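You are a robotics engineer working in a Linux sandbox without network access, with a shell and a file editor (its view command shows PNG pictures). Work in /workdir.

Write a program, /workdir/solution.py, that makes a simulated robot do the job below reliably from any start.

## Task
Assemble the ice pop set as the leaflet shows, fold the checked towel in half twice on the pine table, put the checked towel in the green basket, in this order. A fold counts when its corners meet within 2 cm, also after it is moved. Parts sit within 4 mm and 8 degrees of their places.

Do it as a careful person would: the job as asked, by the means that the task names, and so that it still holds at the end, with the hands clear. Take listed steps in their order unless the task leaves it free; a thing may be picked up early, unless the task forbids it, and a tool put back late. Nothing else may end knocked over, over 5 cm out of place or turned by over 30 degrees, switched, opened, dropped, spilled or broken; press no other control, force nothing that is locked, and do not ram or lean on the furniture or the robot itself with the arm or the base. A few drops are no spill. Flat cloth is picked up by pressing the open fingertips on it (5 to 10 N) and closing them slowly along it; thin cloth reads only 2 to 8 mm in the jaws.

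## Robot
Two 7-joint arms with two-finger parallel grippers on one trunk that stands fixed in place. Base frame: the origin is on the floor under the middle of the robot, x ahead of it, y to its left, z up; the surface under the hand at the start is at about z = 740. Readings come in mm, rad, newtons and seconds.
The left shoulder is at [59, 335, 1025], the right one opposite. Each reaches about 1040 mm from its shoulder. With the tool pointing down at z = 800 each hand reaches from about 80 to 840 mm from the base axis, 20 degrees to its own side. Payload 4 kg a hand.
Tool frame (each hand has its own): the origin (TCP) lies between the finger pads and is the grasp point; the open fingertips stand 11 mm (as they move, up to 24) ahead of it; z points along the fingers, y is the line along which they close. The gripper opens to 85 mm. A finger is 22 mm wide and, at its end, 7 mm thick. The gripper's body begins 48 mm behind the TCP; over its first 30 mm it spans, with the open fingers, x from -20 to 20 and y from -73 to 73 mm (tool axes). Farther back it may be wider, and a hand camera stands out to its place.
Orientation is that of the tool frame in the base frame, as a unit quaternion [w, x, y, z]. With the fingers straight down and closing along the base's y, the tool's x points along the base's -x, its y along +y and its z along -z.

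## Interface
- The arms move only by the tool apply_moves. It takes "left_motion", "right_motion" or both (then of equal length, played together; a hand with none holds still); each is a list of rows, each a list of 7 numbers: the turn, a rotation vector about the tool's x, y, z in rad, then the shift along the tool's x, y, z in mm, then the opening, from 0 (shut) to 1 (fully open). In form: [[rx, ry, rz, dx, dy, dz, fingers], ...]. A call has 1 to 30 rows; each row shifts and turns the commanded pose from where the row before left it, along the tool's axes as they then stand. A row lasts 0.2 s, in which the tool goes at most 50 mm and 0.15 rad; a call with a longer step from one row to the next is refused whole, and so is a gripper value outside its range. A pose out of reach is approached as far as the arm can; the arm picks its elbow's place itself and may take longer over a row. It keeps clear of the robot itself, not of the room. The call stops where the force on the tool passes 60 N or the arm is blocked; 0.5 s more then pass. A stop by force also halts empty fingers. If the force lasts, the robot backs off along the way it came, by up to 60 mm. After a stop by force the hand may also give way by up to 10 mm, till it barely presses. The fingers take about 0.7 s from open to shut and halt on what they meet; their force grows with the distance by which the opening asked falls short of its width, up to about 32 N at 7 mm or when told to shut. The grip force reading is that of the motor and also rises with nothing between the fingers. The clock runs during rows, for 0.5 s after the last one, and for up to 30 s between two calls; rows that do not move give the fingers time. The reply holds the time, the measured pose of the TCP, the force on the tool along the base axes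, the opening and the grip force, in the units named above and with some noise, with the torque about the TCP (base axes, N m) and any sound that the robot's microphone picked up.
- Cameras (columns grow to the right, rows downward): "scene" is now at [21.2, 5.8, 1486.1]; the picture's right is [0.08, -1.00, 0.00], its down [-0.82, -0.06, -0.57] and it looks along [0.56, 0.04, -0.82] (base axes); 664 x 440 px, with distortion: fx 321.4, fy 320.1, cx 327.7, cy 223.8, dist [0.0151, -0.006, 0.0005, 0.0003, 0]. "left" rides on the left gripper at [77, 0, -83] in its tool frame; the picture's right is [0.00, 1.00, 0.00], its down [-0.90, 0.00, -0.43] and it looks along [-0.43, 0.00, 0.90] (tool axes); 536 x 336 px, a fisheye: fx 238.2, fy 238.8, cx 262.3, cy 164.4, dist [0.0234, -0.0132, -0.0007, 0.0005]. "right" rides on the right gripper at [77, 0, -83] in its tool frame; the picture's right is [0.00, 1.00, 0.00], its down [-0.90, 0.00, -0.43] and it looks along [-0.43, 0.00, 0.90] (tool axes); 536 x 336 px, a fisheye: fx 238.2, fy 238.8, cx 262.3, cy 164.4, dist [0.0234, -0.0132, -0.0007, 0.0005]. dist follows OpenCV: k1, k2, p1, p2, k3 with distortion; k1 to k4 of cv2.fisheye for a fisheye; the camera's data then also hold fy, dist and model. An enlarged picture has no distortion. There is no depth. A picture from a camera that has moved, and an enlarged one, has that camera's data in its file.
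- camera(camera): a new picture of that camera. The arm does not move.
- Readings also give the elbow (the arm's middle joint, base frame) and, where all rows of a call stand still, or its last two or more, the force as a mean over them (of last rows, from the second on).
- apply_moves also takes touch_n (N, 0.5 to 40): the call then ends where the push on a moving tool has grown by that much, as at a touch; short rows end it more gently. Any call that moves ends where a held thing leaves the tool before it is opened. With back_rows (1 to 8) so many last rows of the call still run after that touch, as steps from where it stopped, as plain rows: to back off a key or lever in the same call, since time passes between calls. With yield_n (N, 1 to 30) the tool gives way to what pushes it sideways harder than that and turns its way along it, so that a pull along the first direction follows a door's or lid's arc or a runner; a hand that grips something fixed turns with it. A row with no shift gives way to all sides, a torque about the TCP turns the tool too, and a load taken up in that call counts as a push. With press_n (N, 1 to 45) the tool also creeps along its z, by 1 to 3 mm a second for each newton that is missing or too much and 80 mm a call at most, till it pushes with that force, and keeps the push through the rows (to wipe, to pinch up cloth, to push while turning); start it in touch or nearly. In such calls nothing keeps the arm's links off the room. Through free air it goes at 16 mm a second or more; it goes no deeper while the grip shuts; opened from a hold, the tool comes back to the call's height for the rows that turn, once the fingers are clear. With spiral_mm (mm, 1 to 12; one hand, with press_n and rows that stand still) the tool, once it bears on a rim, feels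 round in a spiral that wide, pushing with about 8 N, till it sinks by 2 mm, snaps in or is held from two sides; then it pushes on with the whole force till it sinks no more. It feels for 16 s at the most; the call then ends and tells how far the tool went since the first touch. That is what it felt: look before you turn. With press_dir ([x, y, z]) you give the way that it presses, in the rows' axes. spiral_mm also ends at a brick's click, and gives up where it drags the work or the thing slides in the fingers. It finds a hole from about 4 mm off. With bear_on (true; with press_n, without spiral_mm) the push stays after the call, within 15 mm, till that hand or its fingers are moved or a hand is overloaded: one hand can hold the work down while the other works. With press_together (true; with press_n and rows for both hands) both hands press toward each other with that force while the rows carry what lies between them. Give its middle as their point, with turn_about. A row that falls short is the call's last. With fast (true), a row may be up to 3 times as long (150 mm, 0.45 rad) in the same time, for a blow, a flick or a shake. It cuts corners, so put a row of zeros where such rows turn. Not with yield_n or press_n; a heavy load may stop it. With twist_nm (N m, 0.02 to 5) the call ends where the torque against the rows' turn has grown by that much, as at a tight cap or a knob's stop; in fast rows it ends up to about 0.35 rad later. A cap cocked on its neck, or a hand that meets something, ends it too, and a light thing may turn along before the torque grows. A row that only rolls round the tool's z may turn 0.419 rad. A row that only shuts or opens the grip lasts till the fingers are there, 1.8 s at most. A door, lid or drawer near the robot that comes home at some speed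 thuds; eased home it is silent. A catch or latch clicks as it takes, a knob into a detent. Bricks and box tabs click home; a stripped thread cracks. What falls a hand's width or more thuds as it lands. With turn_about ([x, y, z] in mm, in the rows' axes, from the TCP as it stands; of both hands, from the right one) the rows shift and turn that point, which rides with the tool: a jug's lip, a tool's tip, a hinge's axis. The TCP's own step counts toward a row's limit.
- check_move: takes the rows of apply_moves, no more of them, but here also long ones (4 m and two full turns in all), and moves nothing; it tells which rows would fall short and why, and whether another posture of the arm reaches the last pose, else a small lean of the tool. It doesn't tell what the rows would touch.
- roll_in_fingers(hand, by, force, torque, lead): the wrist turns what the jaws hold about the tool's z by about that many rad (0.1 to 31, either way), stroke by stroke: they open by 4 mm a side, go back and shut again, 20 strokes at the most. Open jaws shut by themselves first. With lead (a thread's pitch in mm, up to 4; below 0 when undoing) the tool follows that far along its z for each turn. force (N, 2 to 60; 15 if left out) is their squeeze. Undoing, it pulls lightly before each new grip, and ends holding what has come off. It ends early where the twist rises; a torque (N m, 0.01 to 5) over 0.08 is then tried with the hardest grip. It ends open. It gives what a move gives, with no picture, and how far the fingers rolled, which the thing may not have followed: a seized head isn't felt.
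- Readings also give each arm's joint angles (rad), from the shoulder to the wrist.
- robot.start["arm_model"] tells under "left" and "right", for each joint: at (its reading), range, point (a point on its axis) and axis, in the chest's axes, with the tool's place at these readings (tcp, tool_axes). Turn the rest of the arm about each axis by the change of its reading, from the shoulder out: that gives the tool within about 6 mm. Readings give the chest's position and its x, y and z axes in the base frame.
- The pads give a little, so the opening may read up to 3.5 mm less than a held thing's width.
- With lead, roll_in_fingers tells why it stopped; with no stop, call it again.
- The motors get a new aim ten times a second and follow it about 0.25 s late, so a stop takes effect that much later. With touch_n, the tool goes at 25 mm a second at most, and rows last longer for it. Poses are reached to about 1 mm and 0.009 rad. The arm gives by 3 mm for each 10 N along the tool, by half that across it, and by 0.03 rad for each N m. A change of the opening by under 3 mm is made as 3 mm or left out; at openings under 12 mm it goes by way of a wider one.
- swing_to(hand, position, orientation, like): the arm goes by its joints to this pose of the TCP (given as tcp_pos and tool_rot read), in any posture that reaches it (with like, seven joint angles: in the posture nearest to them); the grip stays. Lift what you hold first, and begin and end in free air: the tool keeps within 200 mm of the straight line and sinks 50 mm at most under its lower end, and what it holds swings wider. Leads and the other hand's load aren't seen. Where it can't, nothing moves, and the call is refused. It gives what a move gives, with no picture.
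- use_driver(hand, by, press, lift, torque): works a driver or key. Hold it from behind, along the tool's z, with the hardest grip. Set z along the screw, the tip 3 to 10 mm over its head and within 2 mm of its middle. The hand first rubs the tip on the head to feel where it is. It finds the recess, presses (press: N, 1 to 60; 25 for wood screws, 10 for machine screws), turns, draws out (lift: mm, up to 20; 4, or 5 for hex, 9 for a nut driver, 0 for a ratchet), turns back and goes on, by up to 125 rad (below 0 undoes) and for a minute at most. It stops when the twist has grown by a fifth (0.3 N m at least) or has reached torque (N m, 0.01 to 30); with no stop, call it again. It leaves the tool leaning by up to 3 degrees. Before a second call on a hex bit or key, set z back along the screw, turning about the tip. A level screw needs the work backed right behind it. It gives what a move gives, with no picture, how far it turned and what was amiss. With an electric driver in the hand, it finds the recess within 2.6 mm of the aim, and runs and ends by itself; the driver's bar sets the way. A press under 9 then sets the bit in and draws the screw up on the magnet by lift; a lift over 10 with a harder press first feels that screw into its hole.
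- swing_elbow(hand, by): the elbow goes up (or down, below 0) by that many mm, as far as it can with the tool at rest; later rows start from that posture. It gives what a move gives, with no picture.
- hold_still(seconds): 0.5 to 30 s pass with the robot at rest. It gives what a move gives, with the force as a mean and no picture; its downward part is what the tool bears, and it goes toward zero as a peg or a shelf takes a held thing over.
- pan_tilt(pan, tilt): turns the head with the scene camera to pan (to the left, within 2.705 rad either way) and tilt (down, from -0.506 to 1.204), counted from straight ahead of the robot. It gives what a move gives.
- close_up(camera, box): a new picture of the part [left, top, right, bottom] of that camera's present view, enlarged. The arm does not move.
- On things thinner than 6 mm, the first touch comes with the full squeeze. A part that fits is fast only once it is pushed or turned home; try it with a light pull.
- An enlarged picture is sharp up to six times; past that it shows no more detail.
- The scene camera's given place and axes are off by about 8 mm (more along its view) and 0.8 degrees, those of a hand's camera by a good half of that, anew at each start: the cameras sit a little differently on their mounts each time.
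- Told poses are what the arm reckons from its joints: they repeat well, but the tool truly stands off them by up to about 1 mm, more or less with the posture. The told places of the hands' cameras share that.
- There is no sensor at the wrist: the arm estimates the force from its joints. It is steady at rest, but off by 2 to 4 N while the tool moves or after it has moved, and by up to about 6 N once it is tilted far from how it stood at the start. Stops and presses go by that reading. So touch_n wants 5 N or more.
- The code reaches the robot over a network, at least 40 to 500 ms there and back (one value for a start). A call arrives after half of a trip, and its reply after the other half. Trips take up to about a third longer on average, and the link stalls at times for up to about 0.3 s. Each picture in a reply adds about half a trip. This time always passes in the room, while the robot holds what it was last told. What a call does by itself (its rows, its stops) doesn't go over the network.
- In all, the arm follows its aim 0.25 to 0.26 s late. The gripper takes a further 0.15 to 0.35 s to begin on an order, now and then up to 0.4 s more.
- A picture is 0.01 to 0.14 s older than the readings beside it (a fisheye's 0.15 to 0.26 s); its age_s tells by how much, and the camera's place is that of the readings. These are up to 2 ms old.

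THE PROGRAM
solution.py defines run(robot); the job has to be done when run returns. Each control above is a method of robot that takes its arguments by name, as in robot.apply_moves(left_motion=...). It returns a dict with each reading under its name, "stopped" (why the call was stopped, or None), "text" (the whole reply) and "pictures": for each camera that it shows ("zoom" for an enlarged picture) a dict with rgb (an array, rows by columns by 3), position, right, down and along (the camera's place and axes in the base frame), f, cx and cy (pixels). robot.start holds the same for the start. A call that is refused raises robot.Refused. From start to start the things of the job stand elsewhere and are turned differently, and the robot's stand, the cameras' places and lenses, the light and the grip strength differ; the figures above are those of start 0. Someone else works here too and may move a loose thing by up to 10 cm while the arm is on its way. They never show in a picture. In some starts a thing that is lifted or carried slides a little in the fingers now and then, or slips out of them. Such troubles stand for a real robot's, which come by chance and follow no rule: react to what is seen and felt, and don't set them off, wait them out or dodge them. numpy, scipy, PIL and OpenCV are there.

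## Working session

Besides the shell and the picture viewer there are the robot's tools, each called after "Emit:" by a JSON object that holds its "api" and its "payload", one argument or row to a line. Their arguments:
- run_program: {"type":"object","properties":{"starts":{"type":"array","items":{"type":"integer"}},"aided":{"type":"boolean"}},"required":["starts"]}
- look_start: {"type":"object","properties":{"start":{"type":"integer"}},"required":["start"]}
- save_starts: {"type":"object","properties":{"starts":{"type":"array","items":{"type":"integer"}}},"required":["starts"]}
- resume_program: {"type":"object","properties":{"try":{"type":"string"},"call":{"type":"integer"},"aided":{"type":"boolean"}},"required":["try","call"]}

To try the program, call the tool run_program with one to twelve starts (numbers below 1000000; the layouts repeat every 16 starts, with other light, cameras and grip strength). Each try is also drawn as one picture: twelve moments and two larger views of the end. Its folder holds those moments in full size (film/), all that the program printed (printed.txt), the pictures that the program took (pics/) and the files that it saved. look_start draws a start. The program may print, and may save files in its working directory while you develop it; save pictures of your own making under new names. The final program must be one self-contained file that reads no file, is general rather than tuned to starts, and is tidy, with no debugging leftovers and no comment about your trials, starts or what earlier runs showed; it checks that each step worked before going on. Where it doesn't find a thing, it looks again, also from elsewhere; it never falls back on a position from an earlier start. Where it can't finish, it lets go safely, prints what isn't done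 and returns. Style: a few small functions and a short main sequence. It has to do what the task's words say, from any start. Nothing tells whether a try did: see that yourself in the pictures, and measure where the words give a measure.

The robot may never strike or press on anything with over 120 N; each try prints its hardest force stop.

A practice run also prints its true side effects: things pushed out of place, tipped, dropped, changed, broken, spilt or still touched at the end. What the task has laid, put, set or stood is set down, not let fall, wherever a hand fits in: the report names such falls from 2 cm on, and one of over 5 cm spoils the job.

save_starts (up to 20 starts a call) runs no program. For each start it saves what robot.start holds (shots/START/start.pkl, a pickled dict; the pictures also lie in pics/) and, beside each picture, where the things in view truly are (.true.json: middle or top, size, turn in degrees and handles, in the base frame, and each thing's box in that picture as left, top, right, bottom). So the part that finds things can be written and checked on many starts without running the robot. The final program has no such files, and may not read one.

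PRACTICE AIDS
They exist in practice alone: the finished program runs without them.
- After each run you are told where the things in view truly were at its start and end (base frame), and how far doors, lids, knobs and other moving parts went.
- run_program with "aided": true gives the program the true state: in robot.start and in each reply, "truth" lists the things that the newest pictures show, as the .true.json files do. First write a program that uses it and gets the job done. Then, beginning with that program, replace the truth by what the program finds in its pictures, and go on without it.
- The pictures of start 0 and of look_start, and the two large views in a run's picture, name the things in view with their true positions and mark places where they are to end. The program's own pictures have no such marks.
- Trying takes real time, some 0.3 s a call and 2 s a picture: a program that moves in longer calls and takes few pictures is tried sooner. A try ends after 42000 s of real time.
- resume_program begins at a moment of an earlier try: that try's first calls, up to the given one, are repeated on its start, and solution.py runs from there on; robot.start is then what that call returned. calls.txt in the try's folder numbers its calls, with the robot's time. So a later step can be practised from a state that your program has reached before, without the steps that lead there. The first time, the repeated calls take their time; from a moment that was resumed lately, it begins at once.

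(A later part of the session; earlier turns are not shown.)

View /workdir/pics/a.png

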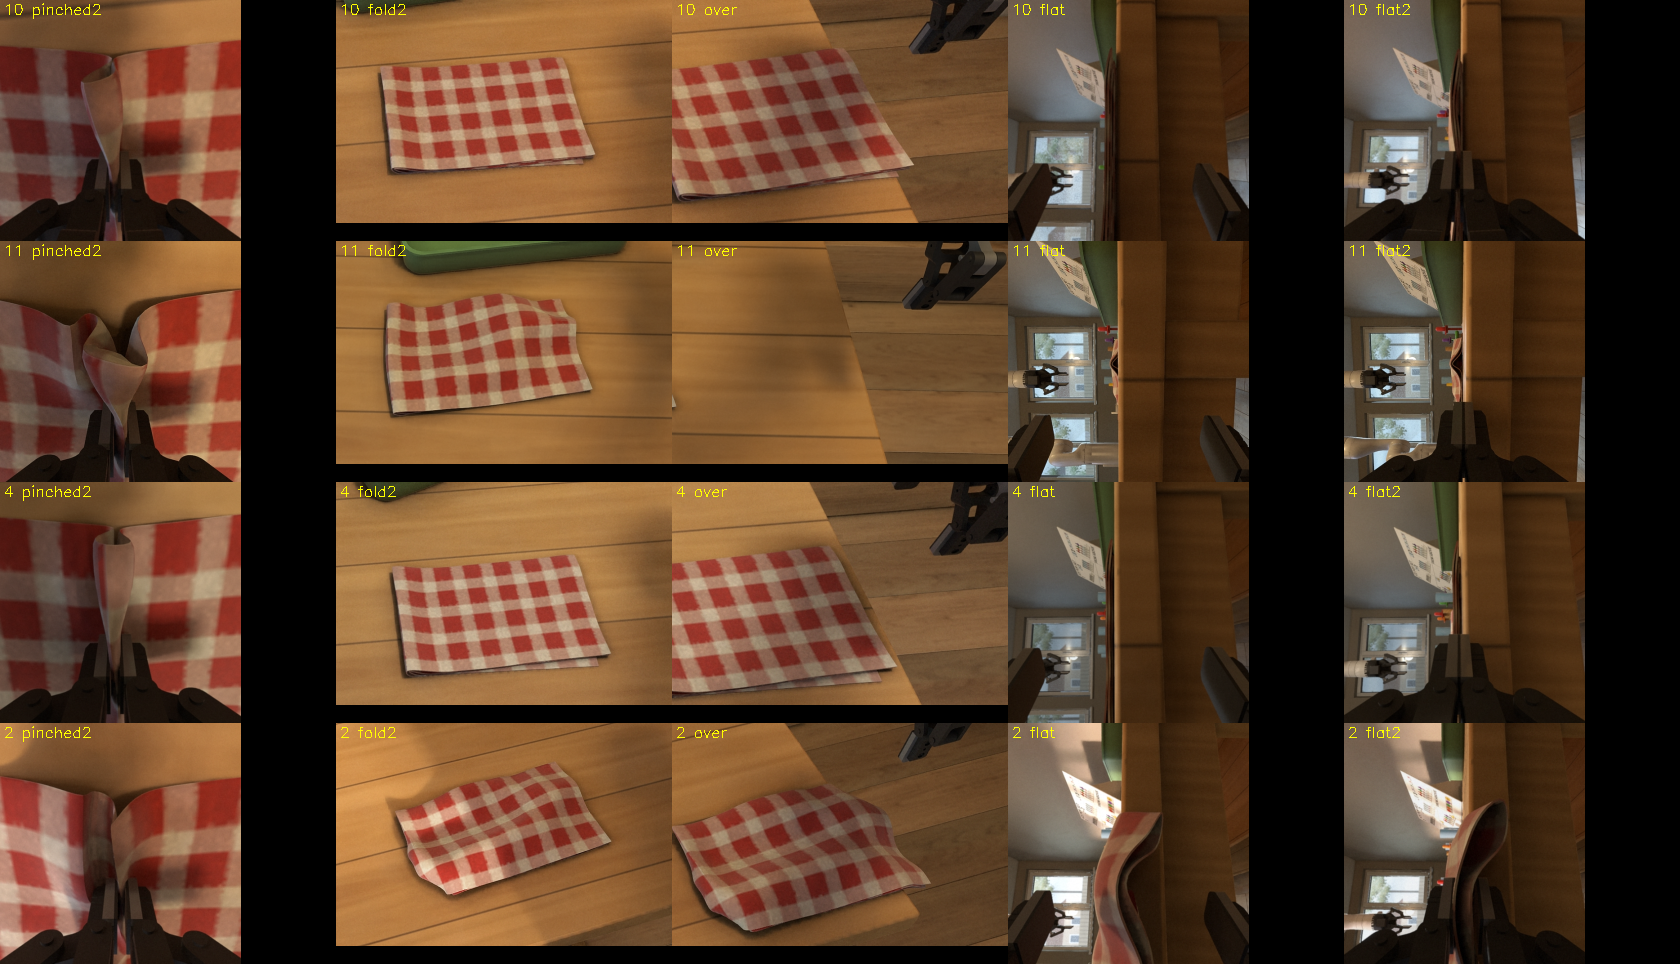

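```bash
cd /workdir; ls; wc -l dev/*.py
```

```text
__pycache__
dev
last.sh
mk.sh
mont.py
pics
runs
shots
solution.py
start0
tagpics.py
truth.py
   27 dev/base.py
   32 dev/e1.py
   46 dev/e2.py
   43 dev/e3.py
   73 dev/e4.py
   23 dev/e5.py
   90 dev/e6.py
  161 dev/exp_base.py
   41 dev/kin.py
  536 total
```

```bash
cd /workdir; cat dev/base.py dev/kin.py dev/exp_base.py dev/e6.py
```

```text
import numpy as np
from scipy.spatial.transform import Rotation

DOWN = np.diag([-1.0, 1.0, -1.0])
UP = np.array([0.0, 0.0, 1.0])


def unit(v):
    v = np.asarray(v, float)
    return v / np.maximum(np.linalg.norm(v, axis=-1, keepdims=True), 1e-9)


def turn(rotvec):
    return Rotation.from_rotvec(rotvec).as_matrix()


def rotvec(matrix):
    return Rotation.from_matrix(matrix).as_rotvec()


def from_quat(q):
    return Rotation.from_quat([q[1], q[2], q[3], q[0]]).as_matrix()


def to_quat(R):
    x, y, z, w = Rotation.from_matrix(R).as_quat()
    return [float(w), float(x), float(y), float(z)]


# ---------------------------------------------------------------- arm geometry

UPPER_ARM, FOREARM, WRIST_TO_TCP = 420.8, 314.4, 309.5
JOINT_LOW = np.array([-3.05, -2.2, -3.05, 0.035, -3.05, -2.04, -3.05])
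JOINT_HIGH = np.array([3.05, 2.2, 3.05, 2.53, 3.05, 2.04, 3.05])
SIDE = {"left": 1.0, "right": -1.0}


def shoulder(hand):
    return np.array([60.0, 335.0 * SIDE[hand], 1025.0])


def posture(hand, p, R, swivel=0.0):
    """Joint angles (N x 7), elbows and the room left to the joint limits (rad) for N tool poses.

    The elbow stands straight up at swivel 0 and leans outward at a positive swivel.
    """
    p, R, s = np.atleast_2d(p), np.reshape(R, (-1, 3, 3)), SIDE[hand]
    reach = p - WRIST_TO_TCP * R[:, :, 2] - shoulder(hand)
    length = np.linalg.norm(reach, axis=1, keepdims=True)
    e = reach / length
    up = unit(UP - e * e[:, 2:])
    swivel = np.reshape(swivel, (-1, 1))
    out = up * np.cos(swivel) + s * np.cross(up, e) * np.sin(swivel)
    along = np.clip((UPPER_ARM**2 - FOREARM**2 + length**2) / (2 * length * UPPER_ARM), -1, 1)
    upper = e * along + out * np.sqrt(1 - along**2)
    fore = unit(reach - UPPER_ARM * upper)
    q1, q2 = np.arctan2(upper[:, 1], upper[:, 0]), np.arccos(upper[:, 2])
    A = Rotation.from_euler("ZY", np.column_stack([q1, q2])).as_matrix()
    f = np.einsum("nji,nj->ni", A, fore)
    q3, q4 = np.arctan2(f[:, 1], f[:, 0]), np.arccos(np.clip(f[:, 2], -1, 1))
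    A = A @ Rotation.from_euler("ZY", np.column_stack([q3, q4])).as_matrix()
    W = A.transpose(0, 2, 1) @ R * [-1, -1, 1]
    q5, q6 = np.arctan2(W[:, 1, 2], W[:, 0, 2]), np.arccos(np.clip(W[:, 2, 2], -1, 1))
    q7 = np.arctan2(W[:, 2, 1], -W[:, 2, 0])
    q = np.column_stack([-s * q1, q2, s * q3, q4, s * q5, q6, s * q7])
    room = np.minimum(q - JOINT_LOW, JOINT_HIGH - q).min(axis=1)
    room = np.minimum(room, (UPPER_ARM + FOREARM - 6 - length[:, 0]) / 60)
    return q, shoulder(hand) + UPPER_ARM * upper, room
import pickle, time
class X:
    def __init__(s, robot):
        s.robot=robot; s.r=dict(robot.start); s.n=0; s.log=[]
        if 'left_tcp_pos' not in s.r: s.r=robot.hold_still(seconds=0.5)
    def call(s,name,**k):
        r=getattr(s.robot,name)(**k)
        if 'left_tcp_pos' in r: s.r=r
        if 'truth' in r and r['truth']: s.truth=r['truth']
        return r
    def pose(s,h): return np.array(s.r[h+'_tcp_pos']),from_quat(s.r[h+'_tool_rot'])
    def rows(s,p0,R0,p,R,g,n):
        rv=rotvec(R0.T@R); rows=[];Rc=R0
        for i in range(n):
            rows.append([float(a) for a in list(rv/n)+list(Rc.T@((p-p0)/n))+[g]]); Rc=Rc@turn(rv/n)
        return rows
    def go(s,h,p,R,g=1.0,step=45,**k):
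        p=np.array(p,float);p0,R0=s.pose(h)
        n=int(max(np.linalg.norm(p-p0)/step,np.linalg.norm(rotvec(R0.T@R))/0.14))+1
        rows=s.rows(p0,R0,p,R,g,n)
        for i in range(0,n,30): r=s.call('apply_moves',**{h+'_motion':rows[i:i+30]},**k)
        s.rep(h,p,R,r)
        return r
    def rep(s,h,p,R,r):
        extra=[l for l in r['text'].split('\n') if not any(l.startswith(a) for a in ['time_s','left_','right_','chest','head'])]
        print(f"{r['time_s']:.1f}",h,np.round(p,1),'err',np.round(s.pose(h)[0]-p,1),np.round(rotvec(s.pose(h)[1].T@R),3),'F',r[h+'_ft_force'],'w',r[h+'_gripper_width'],r[h+'_grip_force'],'q',np.round(r[h+'_joint angles'],2),r['stopped'],extra)
    def swing(s,h,p,R,like=None):
        k={} if like is None else {'like':list(map(float,like))}
        r=s.call('swing_to',hand=h,position=list(map(float,p)),orientation=to_quat(R),**k); s.rep(h,np.array(p),R,r); return r
    def pic(s,cam,box=None,tag=''):
        r=s.call('camera',camera=cam) if box is None else s.call('close_up',camera=cam,box=[float(b) for b in box])
        p=list(r['pictures'].values())[0]
        s.log.append(dict(tag=tag,cam=cam,box=box,pic=p,state={k:v for k,v in s.r.items() if k not in('pictures','truth')},truth=r.get('truth')))
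        return p
    def save(s): pickle.dump(s.log,open('log.pkl','wb'))
def Rz(a): return turn([0,0,np.radians(a)])
def Ry(a): return turn([0,np.radians(a),0])
def Rx(a): return turn([np.radians(a),0,0])
NAT=Rz(180)@DOWN
def pinproj(p,X_):
    d=np.array(X_)-p['position']; z=d@p['along']
    return np.array([p['cx']+p['f']*(d@p['right'])/z,p['cy']+p['f']*(d@p['down'])/z])
np.set_printoptions(suppress=True,linewidth=200)
def tipz(w): return np.sqrt(57.15**2-(w/2-6)**2)-33
def frame(z,y):
    z=unit(z); y=unit(np.array(y,float)-z*(np.array(y,float)@z)); return np.column_stack([np.cross(y,z),y,z])
def path(x,ways,gs,**k):
    """ways: {hand:[(p,R),...]} equal length, one row each"""
    rows={}
    for h,w in ways.items():
        p0,R0=x.pose(h); rows[h]=[]
        for i,(p,R) in enumerate(w):
            g=gs[i] if hasattr(gs,'__len__') else gs
            rows[h].append([float(a) for a in list(rotvec(R0.T@R))+list(R0.T@(p-p0))+[g]]); p0,R0=p,R
    n=len(w)
    for i in range(0,n,30): r=x.call('apply_moves',**{h+'_motion':rows[h][i:i+30] for h in rows},**k)
    for h,w in ways.items(): x.rep(h,w[-1][0],w[-1][1],r)
def line(x,goals,g,step=40,**k):
    n=1
    for h,(p,R) in goals.items():
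        p0,R0=x.pose(h); n=max(n,int(max(np.linalg.norm(p-p0)/step,np.linalg.norm(rotvec(R0.T@R))/0.14))+1)
    ways={}
    for h,(p,R) in goals.items():
        p0,R0=x.pose(h); rv=rotvec(R0.T@R)
        ways[h]=[(p0+(p-p0)*t,R0@turn(rv*t)) for t in np.arange(1,n+1)/n]
    path(x,ways,g,**k)
def towel(x):
    for t in x.truth:
        if t['name']=='checked towel': return t
def look(x,tag,c=None,w=330):
    sc=x.robot.start['pictures'].get('scene') or x.__dict__.get('sc') or x.__dict__.setdefault('sc',x.pic('scene'))
    u=pinproj(sc,c); s=w/np.linalg.norm(np.array(c)-sc['position'])*sc['f']
    x.pic('scene',np.clip([u[0]-s,u[1]-s*.66,u[0]+s,u[1]+s*.66],0,[664,440,664,440]),tag)
    t=towel(x)
    if t: print(tag,{k:v for k,v in t.items() if k not in('name','box','centre','corners')})
import builtins
_f=open('out.txt','w')
def print(*a): builtins.print(*a,file=_f,flush=True)
def layout(robot):
    K=[484.8,465.7,514.6,473.3,460.3,419.4,445.2,427.5,491.6,540.1,535.4,480.1,493.4,537.8,430.1,483.1]
    return int(np.argmin(np.abs(np.array(K)-robot.start['left_tcp_pos'][0])))
class Y(X):
    """tracks the commanded pose"""
    def __init__(s,robot):
        X.__init__(s,robot); s.cmd={h:s.pose(h) for h in('left','right')}; s.g={'left':1.,'right':1.}
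        s.truth=robot.start.get('truth')
    def swing(s,h,p,R,like=None):
        r=X.swing(s,h,p,R,like); s.cmd[h]=(np.array(p,float),R); return r
    def sync(s,*hs):
        for h in hs: s.cmd[h]=s.pose(h)
    def path(s,ways,gs=None,quiet=False,**k):
        rows={}
        for h,w in ways.items():
            p0,R0=s.cmd[h]; rows[h]=[]
            for i,(p,R) in enumerate(w):
                g=s.g[h] if gs is None else gs[i] if hasattr(gs,'__len__') else gs
                rows[h].append([float(a) for a in list(rotvec(R0.T@R))+list(R0.T@(p-p0))+[g]]); p0,R0=p,R
            s.cmd[h]=(p0,R0); s.g[h]=g
        for i in range(0,len(w),30):
            r=s.call('apply_moves',**{h+'_motion':rows[h][i:i+30] for h in rows},**k)
            bad=r['stopped'] or 'out of reach' in r['text']
            if bad: break
        for h,w in ways.items():
            if bad or not quiet: s.rep(h,w[-1][0],w[-1][1],r)
        if bad: s.sync(*ways)
        return r
    def line(s,goals,g=None,step=40,**k):
        return s.via([goals],g,step,**k)
    def via(s,seq,g=None,step=40,**k):
        ways={h:[] for h in seq[0]}; cur=dict(s.cmd)
        for goals in seq:
            n=1
            for h,(p,R) in goals.items():
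                p0,R0=cur[h]; n=max(n,int(max(np.linalg.norm(p-p0)/step,np.linalg.norm(rotvec(R0.T@R))/0.14))+1)
            for h,(p,R) in goals.items():
                p0,R0=cur[h]; rv=rotvec(R0.T@R)
                ways[h]+=[(p0+(p-p0)*t,R0@turn(rv*t)) for t in np.arange(1,n+1)/n]; cur[h]=(p,R)
        return s.path(ways,g,**k)
    def rep(s,h,p,R,r):
        extra=[l for l in r['text'].split('\n') if not any(l.startswith(a) for a in ['time_s','left_','right_','chest','head']) and 'allow a turn' not in l]
        print(f"{r['time_s']:.1f}",h[0],np.round(p).astype(int),'e',np.round(s.pose(h)[0]-p,1),'F',r[h+'_ft_force'],'w',r[h+'_gripper_width'],r[h+'_grip_force'],extra or '')
def pinch(x,G,w,F=7):
    x.line({h:(P-R[:,2]*tipz(w)+UP*(6+11*abs(R[2,0])),R) for h,(P,R) in G.items()},w/85,quiet=True)
    for h,(P,R) in G.items():
        d={'press_dir':[float(a) for a in R.T@-UP]}
        x.call('apply_moves',**{h+'_motion':[[0,0,0,0,0,0,w/85]]*5},press_n=F,**d)
    for h,(P,R) in G.items():
        d={'press_dir':[float(a) for a in R.T@-UP]}
        r=x.call('apply_moves',**{h+'_motion':[[0,0,0,0,0,0,float(g)] for g in np.linspace(w/85,0,5)[1:]]+[[0]*7]*2},press_n=F,**d); x.rep(h,P,R,r)
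        x.g[h]=0.; p,R=x.cmd[h]; x.cmd[h]=(np.array([p[0],p[1],x.pose(h)[0][2]-2]),R)
def gaps(x):
    t=towel(x)
    if not t: return
    C=np.array(t['own_corners']); print('   GAPS',[int(np.linalg.norm(C[i]-C[j])) for i,j in[(0,3),(1,2),(0,1),(3,2),(0,2),(1,3)]])
def rollto(x,goals):
    """move to goals, rolling the way joint 7 allows"""
    seq=[{}, {}, {}]
    for h,(p,R) in goals.items():
        p0,R0=x.cmd[h]; q=x.r[h+'_joint angles']; q1=posture(h,p,R)[0][0]
        ax=np.cross(R0[:,2],R[:,2]); S=unit(ax)*np.arctan2(np.linalg.norm(ax),R0[:,2]@R[:,2])
        tw=rotvec((turn(S)@R0).T@R)[2]; want=SIDE[h]*(q1[6]-q[6])
        tw=min([tw,tw-2*np.pi,tw+2*np.pi],key=lambda a:abs(a-want))
        for i in range(3):
            t=(i+1)/3; seq[i][h]=(p0+(p-p0)*t,turn(S*t)@R0@turn([0,0,tw*t]))
    return x.via(seq,quiet=True)
def poses(G,u,end,s,z,a=0):
    out={}
    for h,(P,R) in G.items():
        Rt=turn(np.cross(UP,u)*np.radians(a))@R
        out[h]=(P+end+u*s+UP*z-Rt[:,2]*24,Rt)
    return out
def release(x,G,w=.35):
    x.path({h:[x.cmd[h]]*2 for h in G},[w,w],quiet=True)
    x.via([{h:(x.cmd[h][0]-x.cmd[h][1][:,2]*50,x.cmd[h][1]) for h in G},{h:(x.cmd[h][0]-x.cmd[h][1][:,2]*50+UP*100,G[h][1]) for h in G}],step=30,quiet=True)
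def pinch2(x,G,w,F=7,n=5):
    x.line({h:(P-R[:,2]*tipz(w)+UP*(8+11*abs(R[2,0])),R) for h,(P,R) in G.items()},w/85,quiet=True)
    x.call('apply_moves',**{h+'_motion':[[0,0,0,0,0,0,w/85]]*6 for h in G},press_n=F)
    for h,(P,R) in G.items(): x.rep(h,P,R,x.r)
    r=x.call('apply_moves',**{h+'_motion':[[0,0,0,0,0,0,float(g)] for g in np.linspace(w/85,0,n)[1:]]+[[0]*7]*2 for h in G},press_n=F)
    for h,(P,R) in G.items():
        x.rep(h,P,R,r); x.g[h]=0.; x.cmd[h]=(x.pose(h)[0]-UP*2,R)
def fold1(x,V):
    C=np.array(towel(x)['own_corners']);C[:,2]=741; mid=C.mean(0)
    u=unit(C[2]+C[3]-C[0]-C[1]); v=unit(C[1]+C[2]-C[0]-C[3])
    G={'left':((C[0]+C[3])/2+v*16,frame(-UP,u)),'right':((C[1]+C[2])/2-v*16,frame(-UP,-u))}
    if x.r['left_joint angles'][1]<0: x.swing('left',G['left'][0]+UP*200,G['left'][1],[0,0.4,0,1.4,0,1.3,0])
    rollto(x,{h:(P+UP*200,R) for h,(P,R) in G.items()})
    pinch2(x,G,56)
    G={h:(P-v*SIDE[h]*4,R) for h,(P,R) in G.items()}
    s=np.clip(560-mid[0],40,135); e=u*s
    x.via([poses(G,u,e,-s,175),poses(G,u,e,-280,170),poses(G,u,e,-270,160),poses(G,u,e,-190,125),poses(G,u,e,-35,25,15),poses(G,u,e,0,12,15)],step=28)
    release(x,G)
    rollto(x,{'left':(np.array([400,300,1000.]),x.cmd['left'][1]),'right':(x.cmd['right'][0]+v*30,x.cmd['right'][1])})
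    look(x,'fold1',mid); gaps(x)
def fold2(x,V):
    C=np.array(towel(x)['own_corners']);C[:,2]=742
    v=unit(C[1]+C[2]-C[0]-C[3]); u=np.cross(UP,v)
    P=C.mean(0)+u*80
    G={'right':(P,frame(-UP,v))}
    rollto(x,{'right':(P+UP*60,G['right'][1])})
    pinch2(x,G,V['w2'],V['F'])
    if V['again']:
        x.path({'right':[x.cmd['right']]},.15,quiet=True)
        x.line({'right':(x.cmd['right'][0]+UP*12,G['right'][1])},quiet=True)
        x.path({'right':[x.cmd['right']]},V['again']/85,quiet=True)
        pinch2(x,G,V['again'],V['F'])
    x.pic('right',[150,40,380,270],'pinched2')
    d=-v; e=d*110
    x.via([poses(G,d,e,-110,285),poses(G,d,e,-340,275)],step=30)
    look(x,'hang2',P+UP*100); gaps(x)
    x.via([poses(G,d,e,-325,255),poses(G,d,e,-250,215),poses(G,d,e,-35,28,15),poses(G,d,e,0,16,15)],step=25)
    release(x,G)
    x.line({'right':(P+v*250+UP*200,G['right'][1])},quiet=True)
    look(x,'fold2',P,220); gaps(x)
    return v,P
def stow(x,V,v,P):
    T={t['name']:t for t in x.robot.start['truth']}
    B=T['towel basket']; edge=T['pine table']['top'][1]-930
    b=np.array(B['top']); a=np.radians(B['yaw']); d=np.array([np.cos(a),np.sin(a),0]); d*=-np.sign(d[1]); far=np.cross(UP,d)
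    C=np.array(towel(x)['own_corners']);C[:,2]=742; u=np.cross(UP,v)
    c=C.mean(0)+u*80
    S=c-v*62; R=frame(-UP,-u); w=70
    rollto(x,{'right':(S+UP*70,R)})
    x.line({'right':(S+UP*(tipz(w)+14),R)},w/85,quiet=True)
    x.call('apply_moves',right_motion=[[0,0,0,0,0,0,w/85]]*6,press_n=4)
    goal=np.array([min(S[0],470),edge+62-V['over'],742]); sh=goal-S
    R2=frame(-UP,[-1,0,0]); p0=x.cmd['right'][0]
    x.line({'right':(p0+sh,R2)},step=20,press_n=4)
    x.sync('right'); x.line({'right':(x.cmd['right'][0]+UP*150,R2)},quiet=True)
    look(x,'over',goal,200); gaps(x); print('edge',edge)
    way=[(-135,265,0),(-120,235,0),(-60,175,5),(70,35,15),(95,12,20)]
    def wp(s,z,tr,t):
        R=turn(far*np.radians(tr))@turn(d*np.radians(t))@frame(-UP,d)
        if R[:,2]@d>0: R=turn(far*np.radians(-tr))@turn(d*np.radians(t))@frame(-UP,d)
        return b-far*8+d*s+UP*z-R[:,2]*24,R
    ts=[next((t for t in range(0,70,5) if posture('right',*wp(*k,t))[2][0]>0.15),70) for k in way]
    def gp(t):
        z=np.array([np.sin(np.radians(t)),np.cos(np.radians(t)),0]); R=frame(z,-UP)
        return np.array([goal[0],edge-4-11*z[0],744])-z*24,R
    tg=next((t for t in range(min(ts[-1],40),50,5) if posture('right',gp(t)[0]-[0,60,0],gp(t)[1])[2][0]>0.15),45)
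    ts=[max(t,min(tg,25)) for t in ts]
    p,R=gp(tg); print('tilts',ts,tg,posture('right',p,R)[0].round(2))
    rollto(x,{'right':(p+[0,-60,160],R)})
    x.via([{'right':(p+[0,-60,-8],R)},{'right':(p+[0,0,-8],R)}],1.0,step=30)
    x.pic('right',[150,40,380,270],'flat')
    x.path({'right':[(p+[0,0,-8+2*k],R) for k in range(1,5)]+[(p,R)]*2},[.7,.45,.25,.1,0,0])
    x.pic('right',[150,40,380,270],'flat2'); gaps(x)
    R1=wp(0,0,0,tg)[1]; R1=turn(UP*np.arctan2(-1*d[0],-d[1]))@R1
    tip=p+R[:,2]*24
    Rm=R@turn(rotvec(R.T@R1)*.5)
    x.via([{'right':(tip+[0,15,60]-Rm[:,2]*24,Rm)},{'right':(tip+[0,170,300]-R1[:,2]*24,R1)}],step=25)
    look(x,'hang3',goal+[0,170,150]); gaps(x)
    W=[{'right':wp(*k,t)} for k,t in zip(way,ts)]
    x.via([{'right':(W[0]['right'][0]+UP*55,W[0]['right'][1])},W[0]],step=30)
    x.via(W[1:],step=20)
    look(x,'in',b,220); gaps(x)
    p,R=x.cmd['right']
    x.path({'right':[(p,R)]*2},.2,quiet=True)
    x.via([{'right':(p+d*10+UP*15,R)},{'right':(p+d*20+UP*100,R)},{'right':(np.array([550,-500,1000.]),R)}],step=30)
    look(x,'end',b,200); gaps(x)
def run(robot):
    x=Y(robot)
    L=layout(robot)
    V=dict(w2=58,F=7,again=0,over=42)
    V.update({2:{},15:dict(again=50),6:{},11:dict(again=50),1:dict(w2=64),3:dict(w2=64,F=9),4:dict(w2=54,again=56),5:dict(F=5),9:dict(F=10,over=35),10:dict(again=44,over=35)}[L])
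    print(V)
    fold1(x,V)
    v,P=fold2(x,V)
    x.save()
    stow(x,V,v,P)
    x.save()
```

View /workdir/start0/pics/000_scene.png

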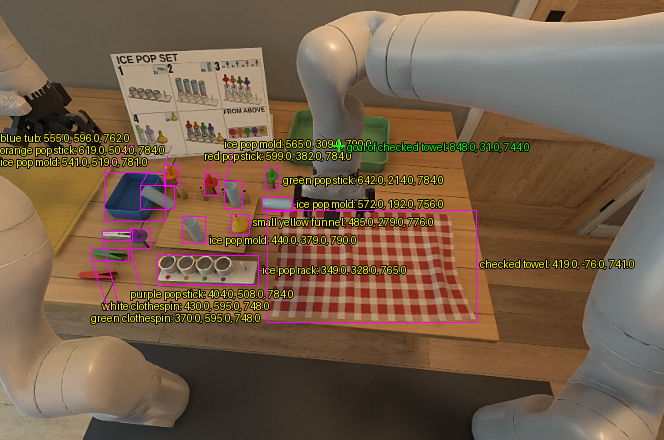

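```bash
cd /workdir; ls runs runs/002*/ runs/002*/pics runs/003*/pics shots/0 shots/0/pics; cat shots/0/pics/000_scene.true.json | head -c 5000
```

```text
runs:
002_start1
003_start1
004_start1
004_start6
004_start7
004_start9
005_start1
005_start6
005_start7
006_start11
006_start15
006_start2
006_start6
007_start6
008_start1
008_start10
008_start11
008_start15
008_start2
008_start3
008_start4
008_start5
008_start6
008_start9

runs/002_start1/:
calls.txt
film
film.png
pics
printed.txt
solution.py

runs/002_start1/pics:
000_left.json
000_left.png
000_right.json
000_right.png
000_scene.json
000_scene.png
004_scene.json
004_scene.png
005_zoom.json
005_zoom.png
006_zoom.json
006_zoom.png
007_zoom.json
007_zoom.png
008_zoom.json
008_zoom.png
009_zoom.json
009_zoom.png
010_zoom.json
010_zoom.png
011_zoom.json
011_zoom.png
012_zoom.json
012_zoom.png

runs/003_start1/pics:
000_left.json
000_left.png
000_right.json
000_right.png
000_scene.json
000_scene.png
005_scene.json
005_scene.png
006_left.json
006_left.png
007_zoom.json
007_zoom.png
008_zoom.json
008_zoom.png
012_zoom.json
012_zoom.png
013_right.json
013_right.png
015_zoom.json
015_zoom.png
016_right.json
016_right.png
018_zoom.json
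018_zoom.png
020_right.json
020_right.png
024_zoom.json
024_zoom.png
028_left.json
028_left.png
029_zoom.json
029_zoom.png

shots/0:
pics
start.pkl

shots/0/pics:
000_left.json
000_left.png
000_left.true.json
000_right.json
000_right.png
000_right.true.json
000_scene.json
000_scene.png
000_scene.true.json
{"time_s": 0.0, "things": [{"name": "ice pop rack", "centre": [349.0, 328.0, 765.0], "size": [240.0, 64.0, 51.0], "yaw": -87.0, "tilt": 0, "foot_top_z": [740.0, 791.0], "box": [157, 255, 258, 285]}, {"name": "ice pop mold", "centre": [440.0, 379.0, 790.0], "size": [33.0, 33.0, 80.0], "yaw": 166.0, "tilt": 0, "foot_top_z": [750.0, 830.0], "box": [182, 216, 205, 243]}, {"name": "red pop stick", "centre": [599.0, 382.0, 784.0], "size": [40.0, 39.0, 89.0], "yaw": -156.0, "tilt": 0, "foot_top_z": [740.0, 829.0], "box": [204, 173, 218, 195]}, {"name": "ice pop mold", "centre": [541.0, 519.0, 781.0], "size": [33.0, 33.0, 80.0], "yaw": 151.0, "tilt": 34, "foot_top_z": [735.0, 827.0], "box": [140, 185, 174, 209]}, {"name": "orange pop stick", "centre": [619.0, 504.0, 784.0], "size": [40.0, 39.0, 89.0], "yaw": -91.0, "tilt": 0, "foot_top_z": [740.0, 829.0], "box": [164, 165, 179, 186]}, {"name": "ice pop mold", "centre": [565.0, 309.0, 790.0], "size": [33.0, 33.0, 80.0], "yaw": -104.0, "tilt": 0, "foot_top_z": [750.0, 830.0], "box": [224, 181, 242, 208]}, {"name": "green pop stick", "centre": [642.0, 214.0, 784.0], "size": [40.0, 39.0, 89.0], "yaw": 94.0, "tilt": 0, "foot_top_z": [740.0, 829.0], "box": [265, 167, 279, 189]}, {"name": "ice pop mold", "centre": [572.0, 192.0, 756.0], "size": [33.0, 33.0, 80.0], "yaw": 174.0, "tilt": 89, "foot_top_z": [736.0, 777.0], "box": [262, 197, 292, 211]}, {"name": "purple pop stick", "centre": [404.0, 508.0, 784.0], "size": [40.0, 39.0, 89.0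], "yaw": -136.0, "tilt": 0, "foot_top_z": [740.0, 829.0], "box": [130, 228, 150, 248]}, {"name": "small yellow funnel", "centre": [485.0, 279.0, 776.0], "size": [44.0, 44.0, 52.0], "yaw": -14.0, "tilt": 0, "foot_top_z": [750.0, 802.0], "box": [231, 214, 249, 234]}, {"name": "checked towel", "centre": [419.0, -76.0, 741.0], "corners": [[246.0, 158.0, 741.0], [285.0, -331.0, 744.0], [591.0, -312.0, 741.0], [560.0, 180.0, 741.0]], "top_z": 756.0, "own_corners": [[246.0, 158.0, 741.0], [285.0, -331.0, 744.0], [591.0, -312.0, 741.0], [560.0, 180.0, 741.0]], "lies_open": 0.98, "box": [267, 210, 476, 322]}, {"name": "pine table", "top": [660.0, 555.0, 740.0], "size": [1860.0, 830.0], "yaw": 90.0}, {"name": "towel basket", "top": [848.0, 31.0, 744.0], "size": [314.0, 214.0], "yaw": -93.0}, {"name": "blue tub", "centre": [555.0, 596.0, 762.0], "size": [110.0, 140.0, 45.0], "yaw": -90.0, "tilt": 0, "foot_top_z": [740.0, 785.0], "box": [104, 172, 165, 221]}, {"name": "white clothespin", "centre": [430.0, 595.0, 748.0], "size": [84.0, 20.0, 16.0], "yaw": -87.0, "tilt": 0, "foot_top_z": [740.0, 756.0], "box": [102, 231, 132, 240]}, {"name": "green clothespin", "centre": [370.0, 595.0, 748.0], "size": [84.0, 20.0, 16.0], "yaw": -95.0, "tilt": 0, "foot_top_z": [740.0, 756.0], "box": [91, 248, 128, 261]}]}
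```

```bash
cd /workdir; cat mont.py; python3 mont.py pics/m1.png 3 runs/002_start1/pics/005_zoom.png runs/002_start1/pics/006_zoom.png runs/002_start1/pics/007_zoom.png runs/002_start1/pics/008_zoom.png runs/002_start1/pics/009_zoom.png runs/002_start1/pics/010_zoom.png;  python3 mont.py pics/m2.png 3 runs/003_start1/pics/007_zoom.png runs/003_start1/pics/008_zoom.png runs/003_start1/pics/012_zoom.png runs/003_start1/pics/015_zoom.png runs/003_start1/pics/018_zoom.png runs/003_start1/pics/024_zoom.png
```

```text
import sys,cv2,numpy as np
out=sys.argv[1]; nc=int(sys.argv[2]); fs=sys.argv[3:]
ims=[cv2.imread(f) for f in fs]
H=max(i.shape[0] for i in ims);W=max(i.shape[1] for i in ims)
nr=(len(ims)+nc-1)//nc
M=np.zeros((nr*H,nc*W,3),np.uint8)
for k,i in enumerate(ims):
    i=i.copy(); cv2.putText(i,fs[k].split('/')[-1][:-4],(3,14),0,0.5,(0,255,255),1)
    M[k//nc*H:k//nc*H+i.shape[0],k%nc*W:k%nc*W+i.shape[1]]=i
if M.shape[1]>1700: M=cv2.resize(M,None,fx=1700/M.shape[1],fy=1700/M.shape[1],interpolation=cv2.INTER_AREA)
cv2.imwrite(out,M)
```

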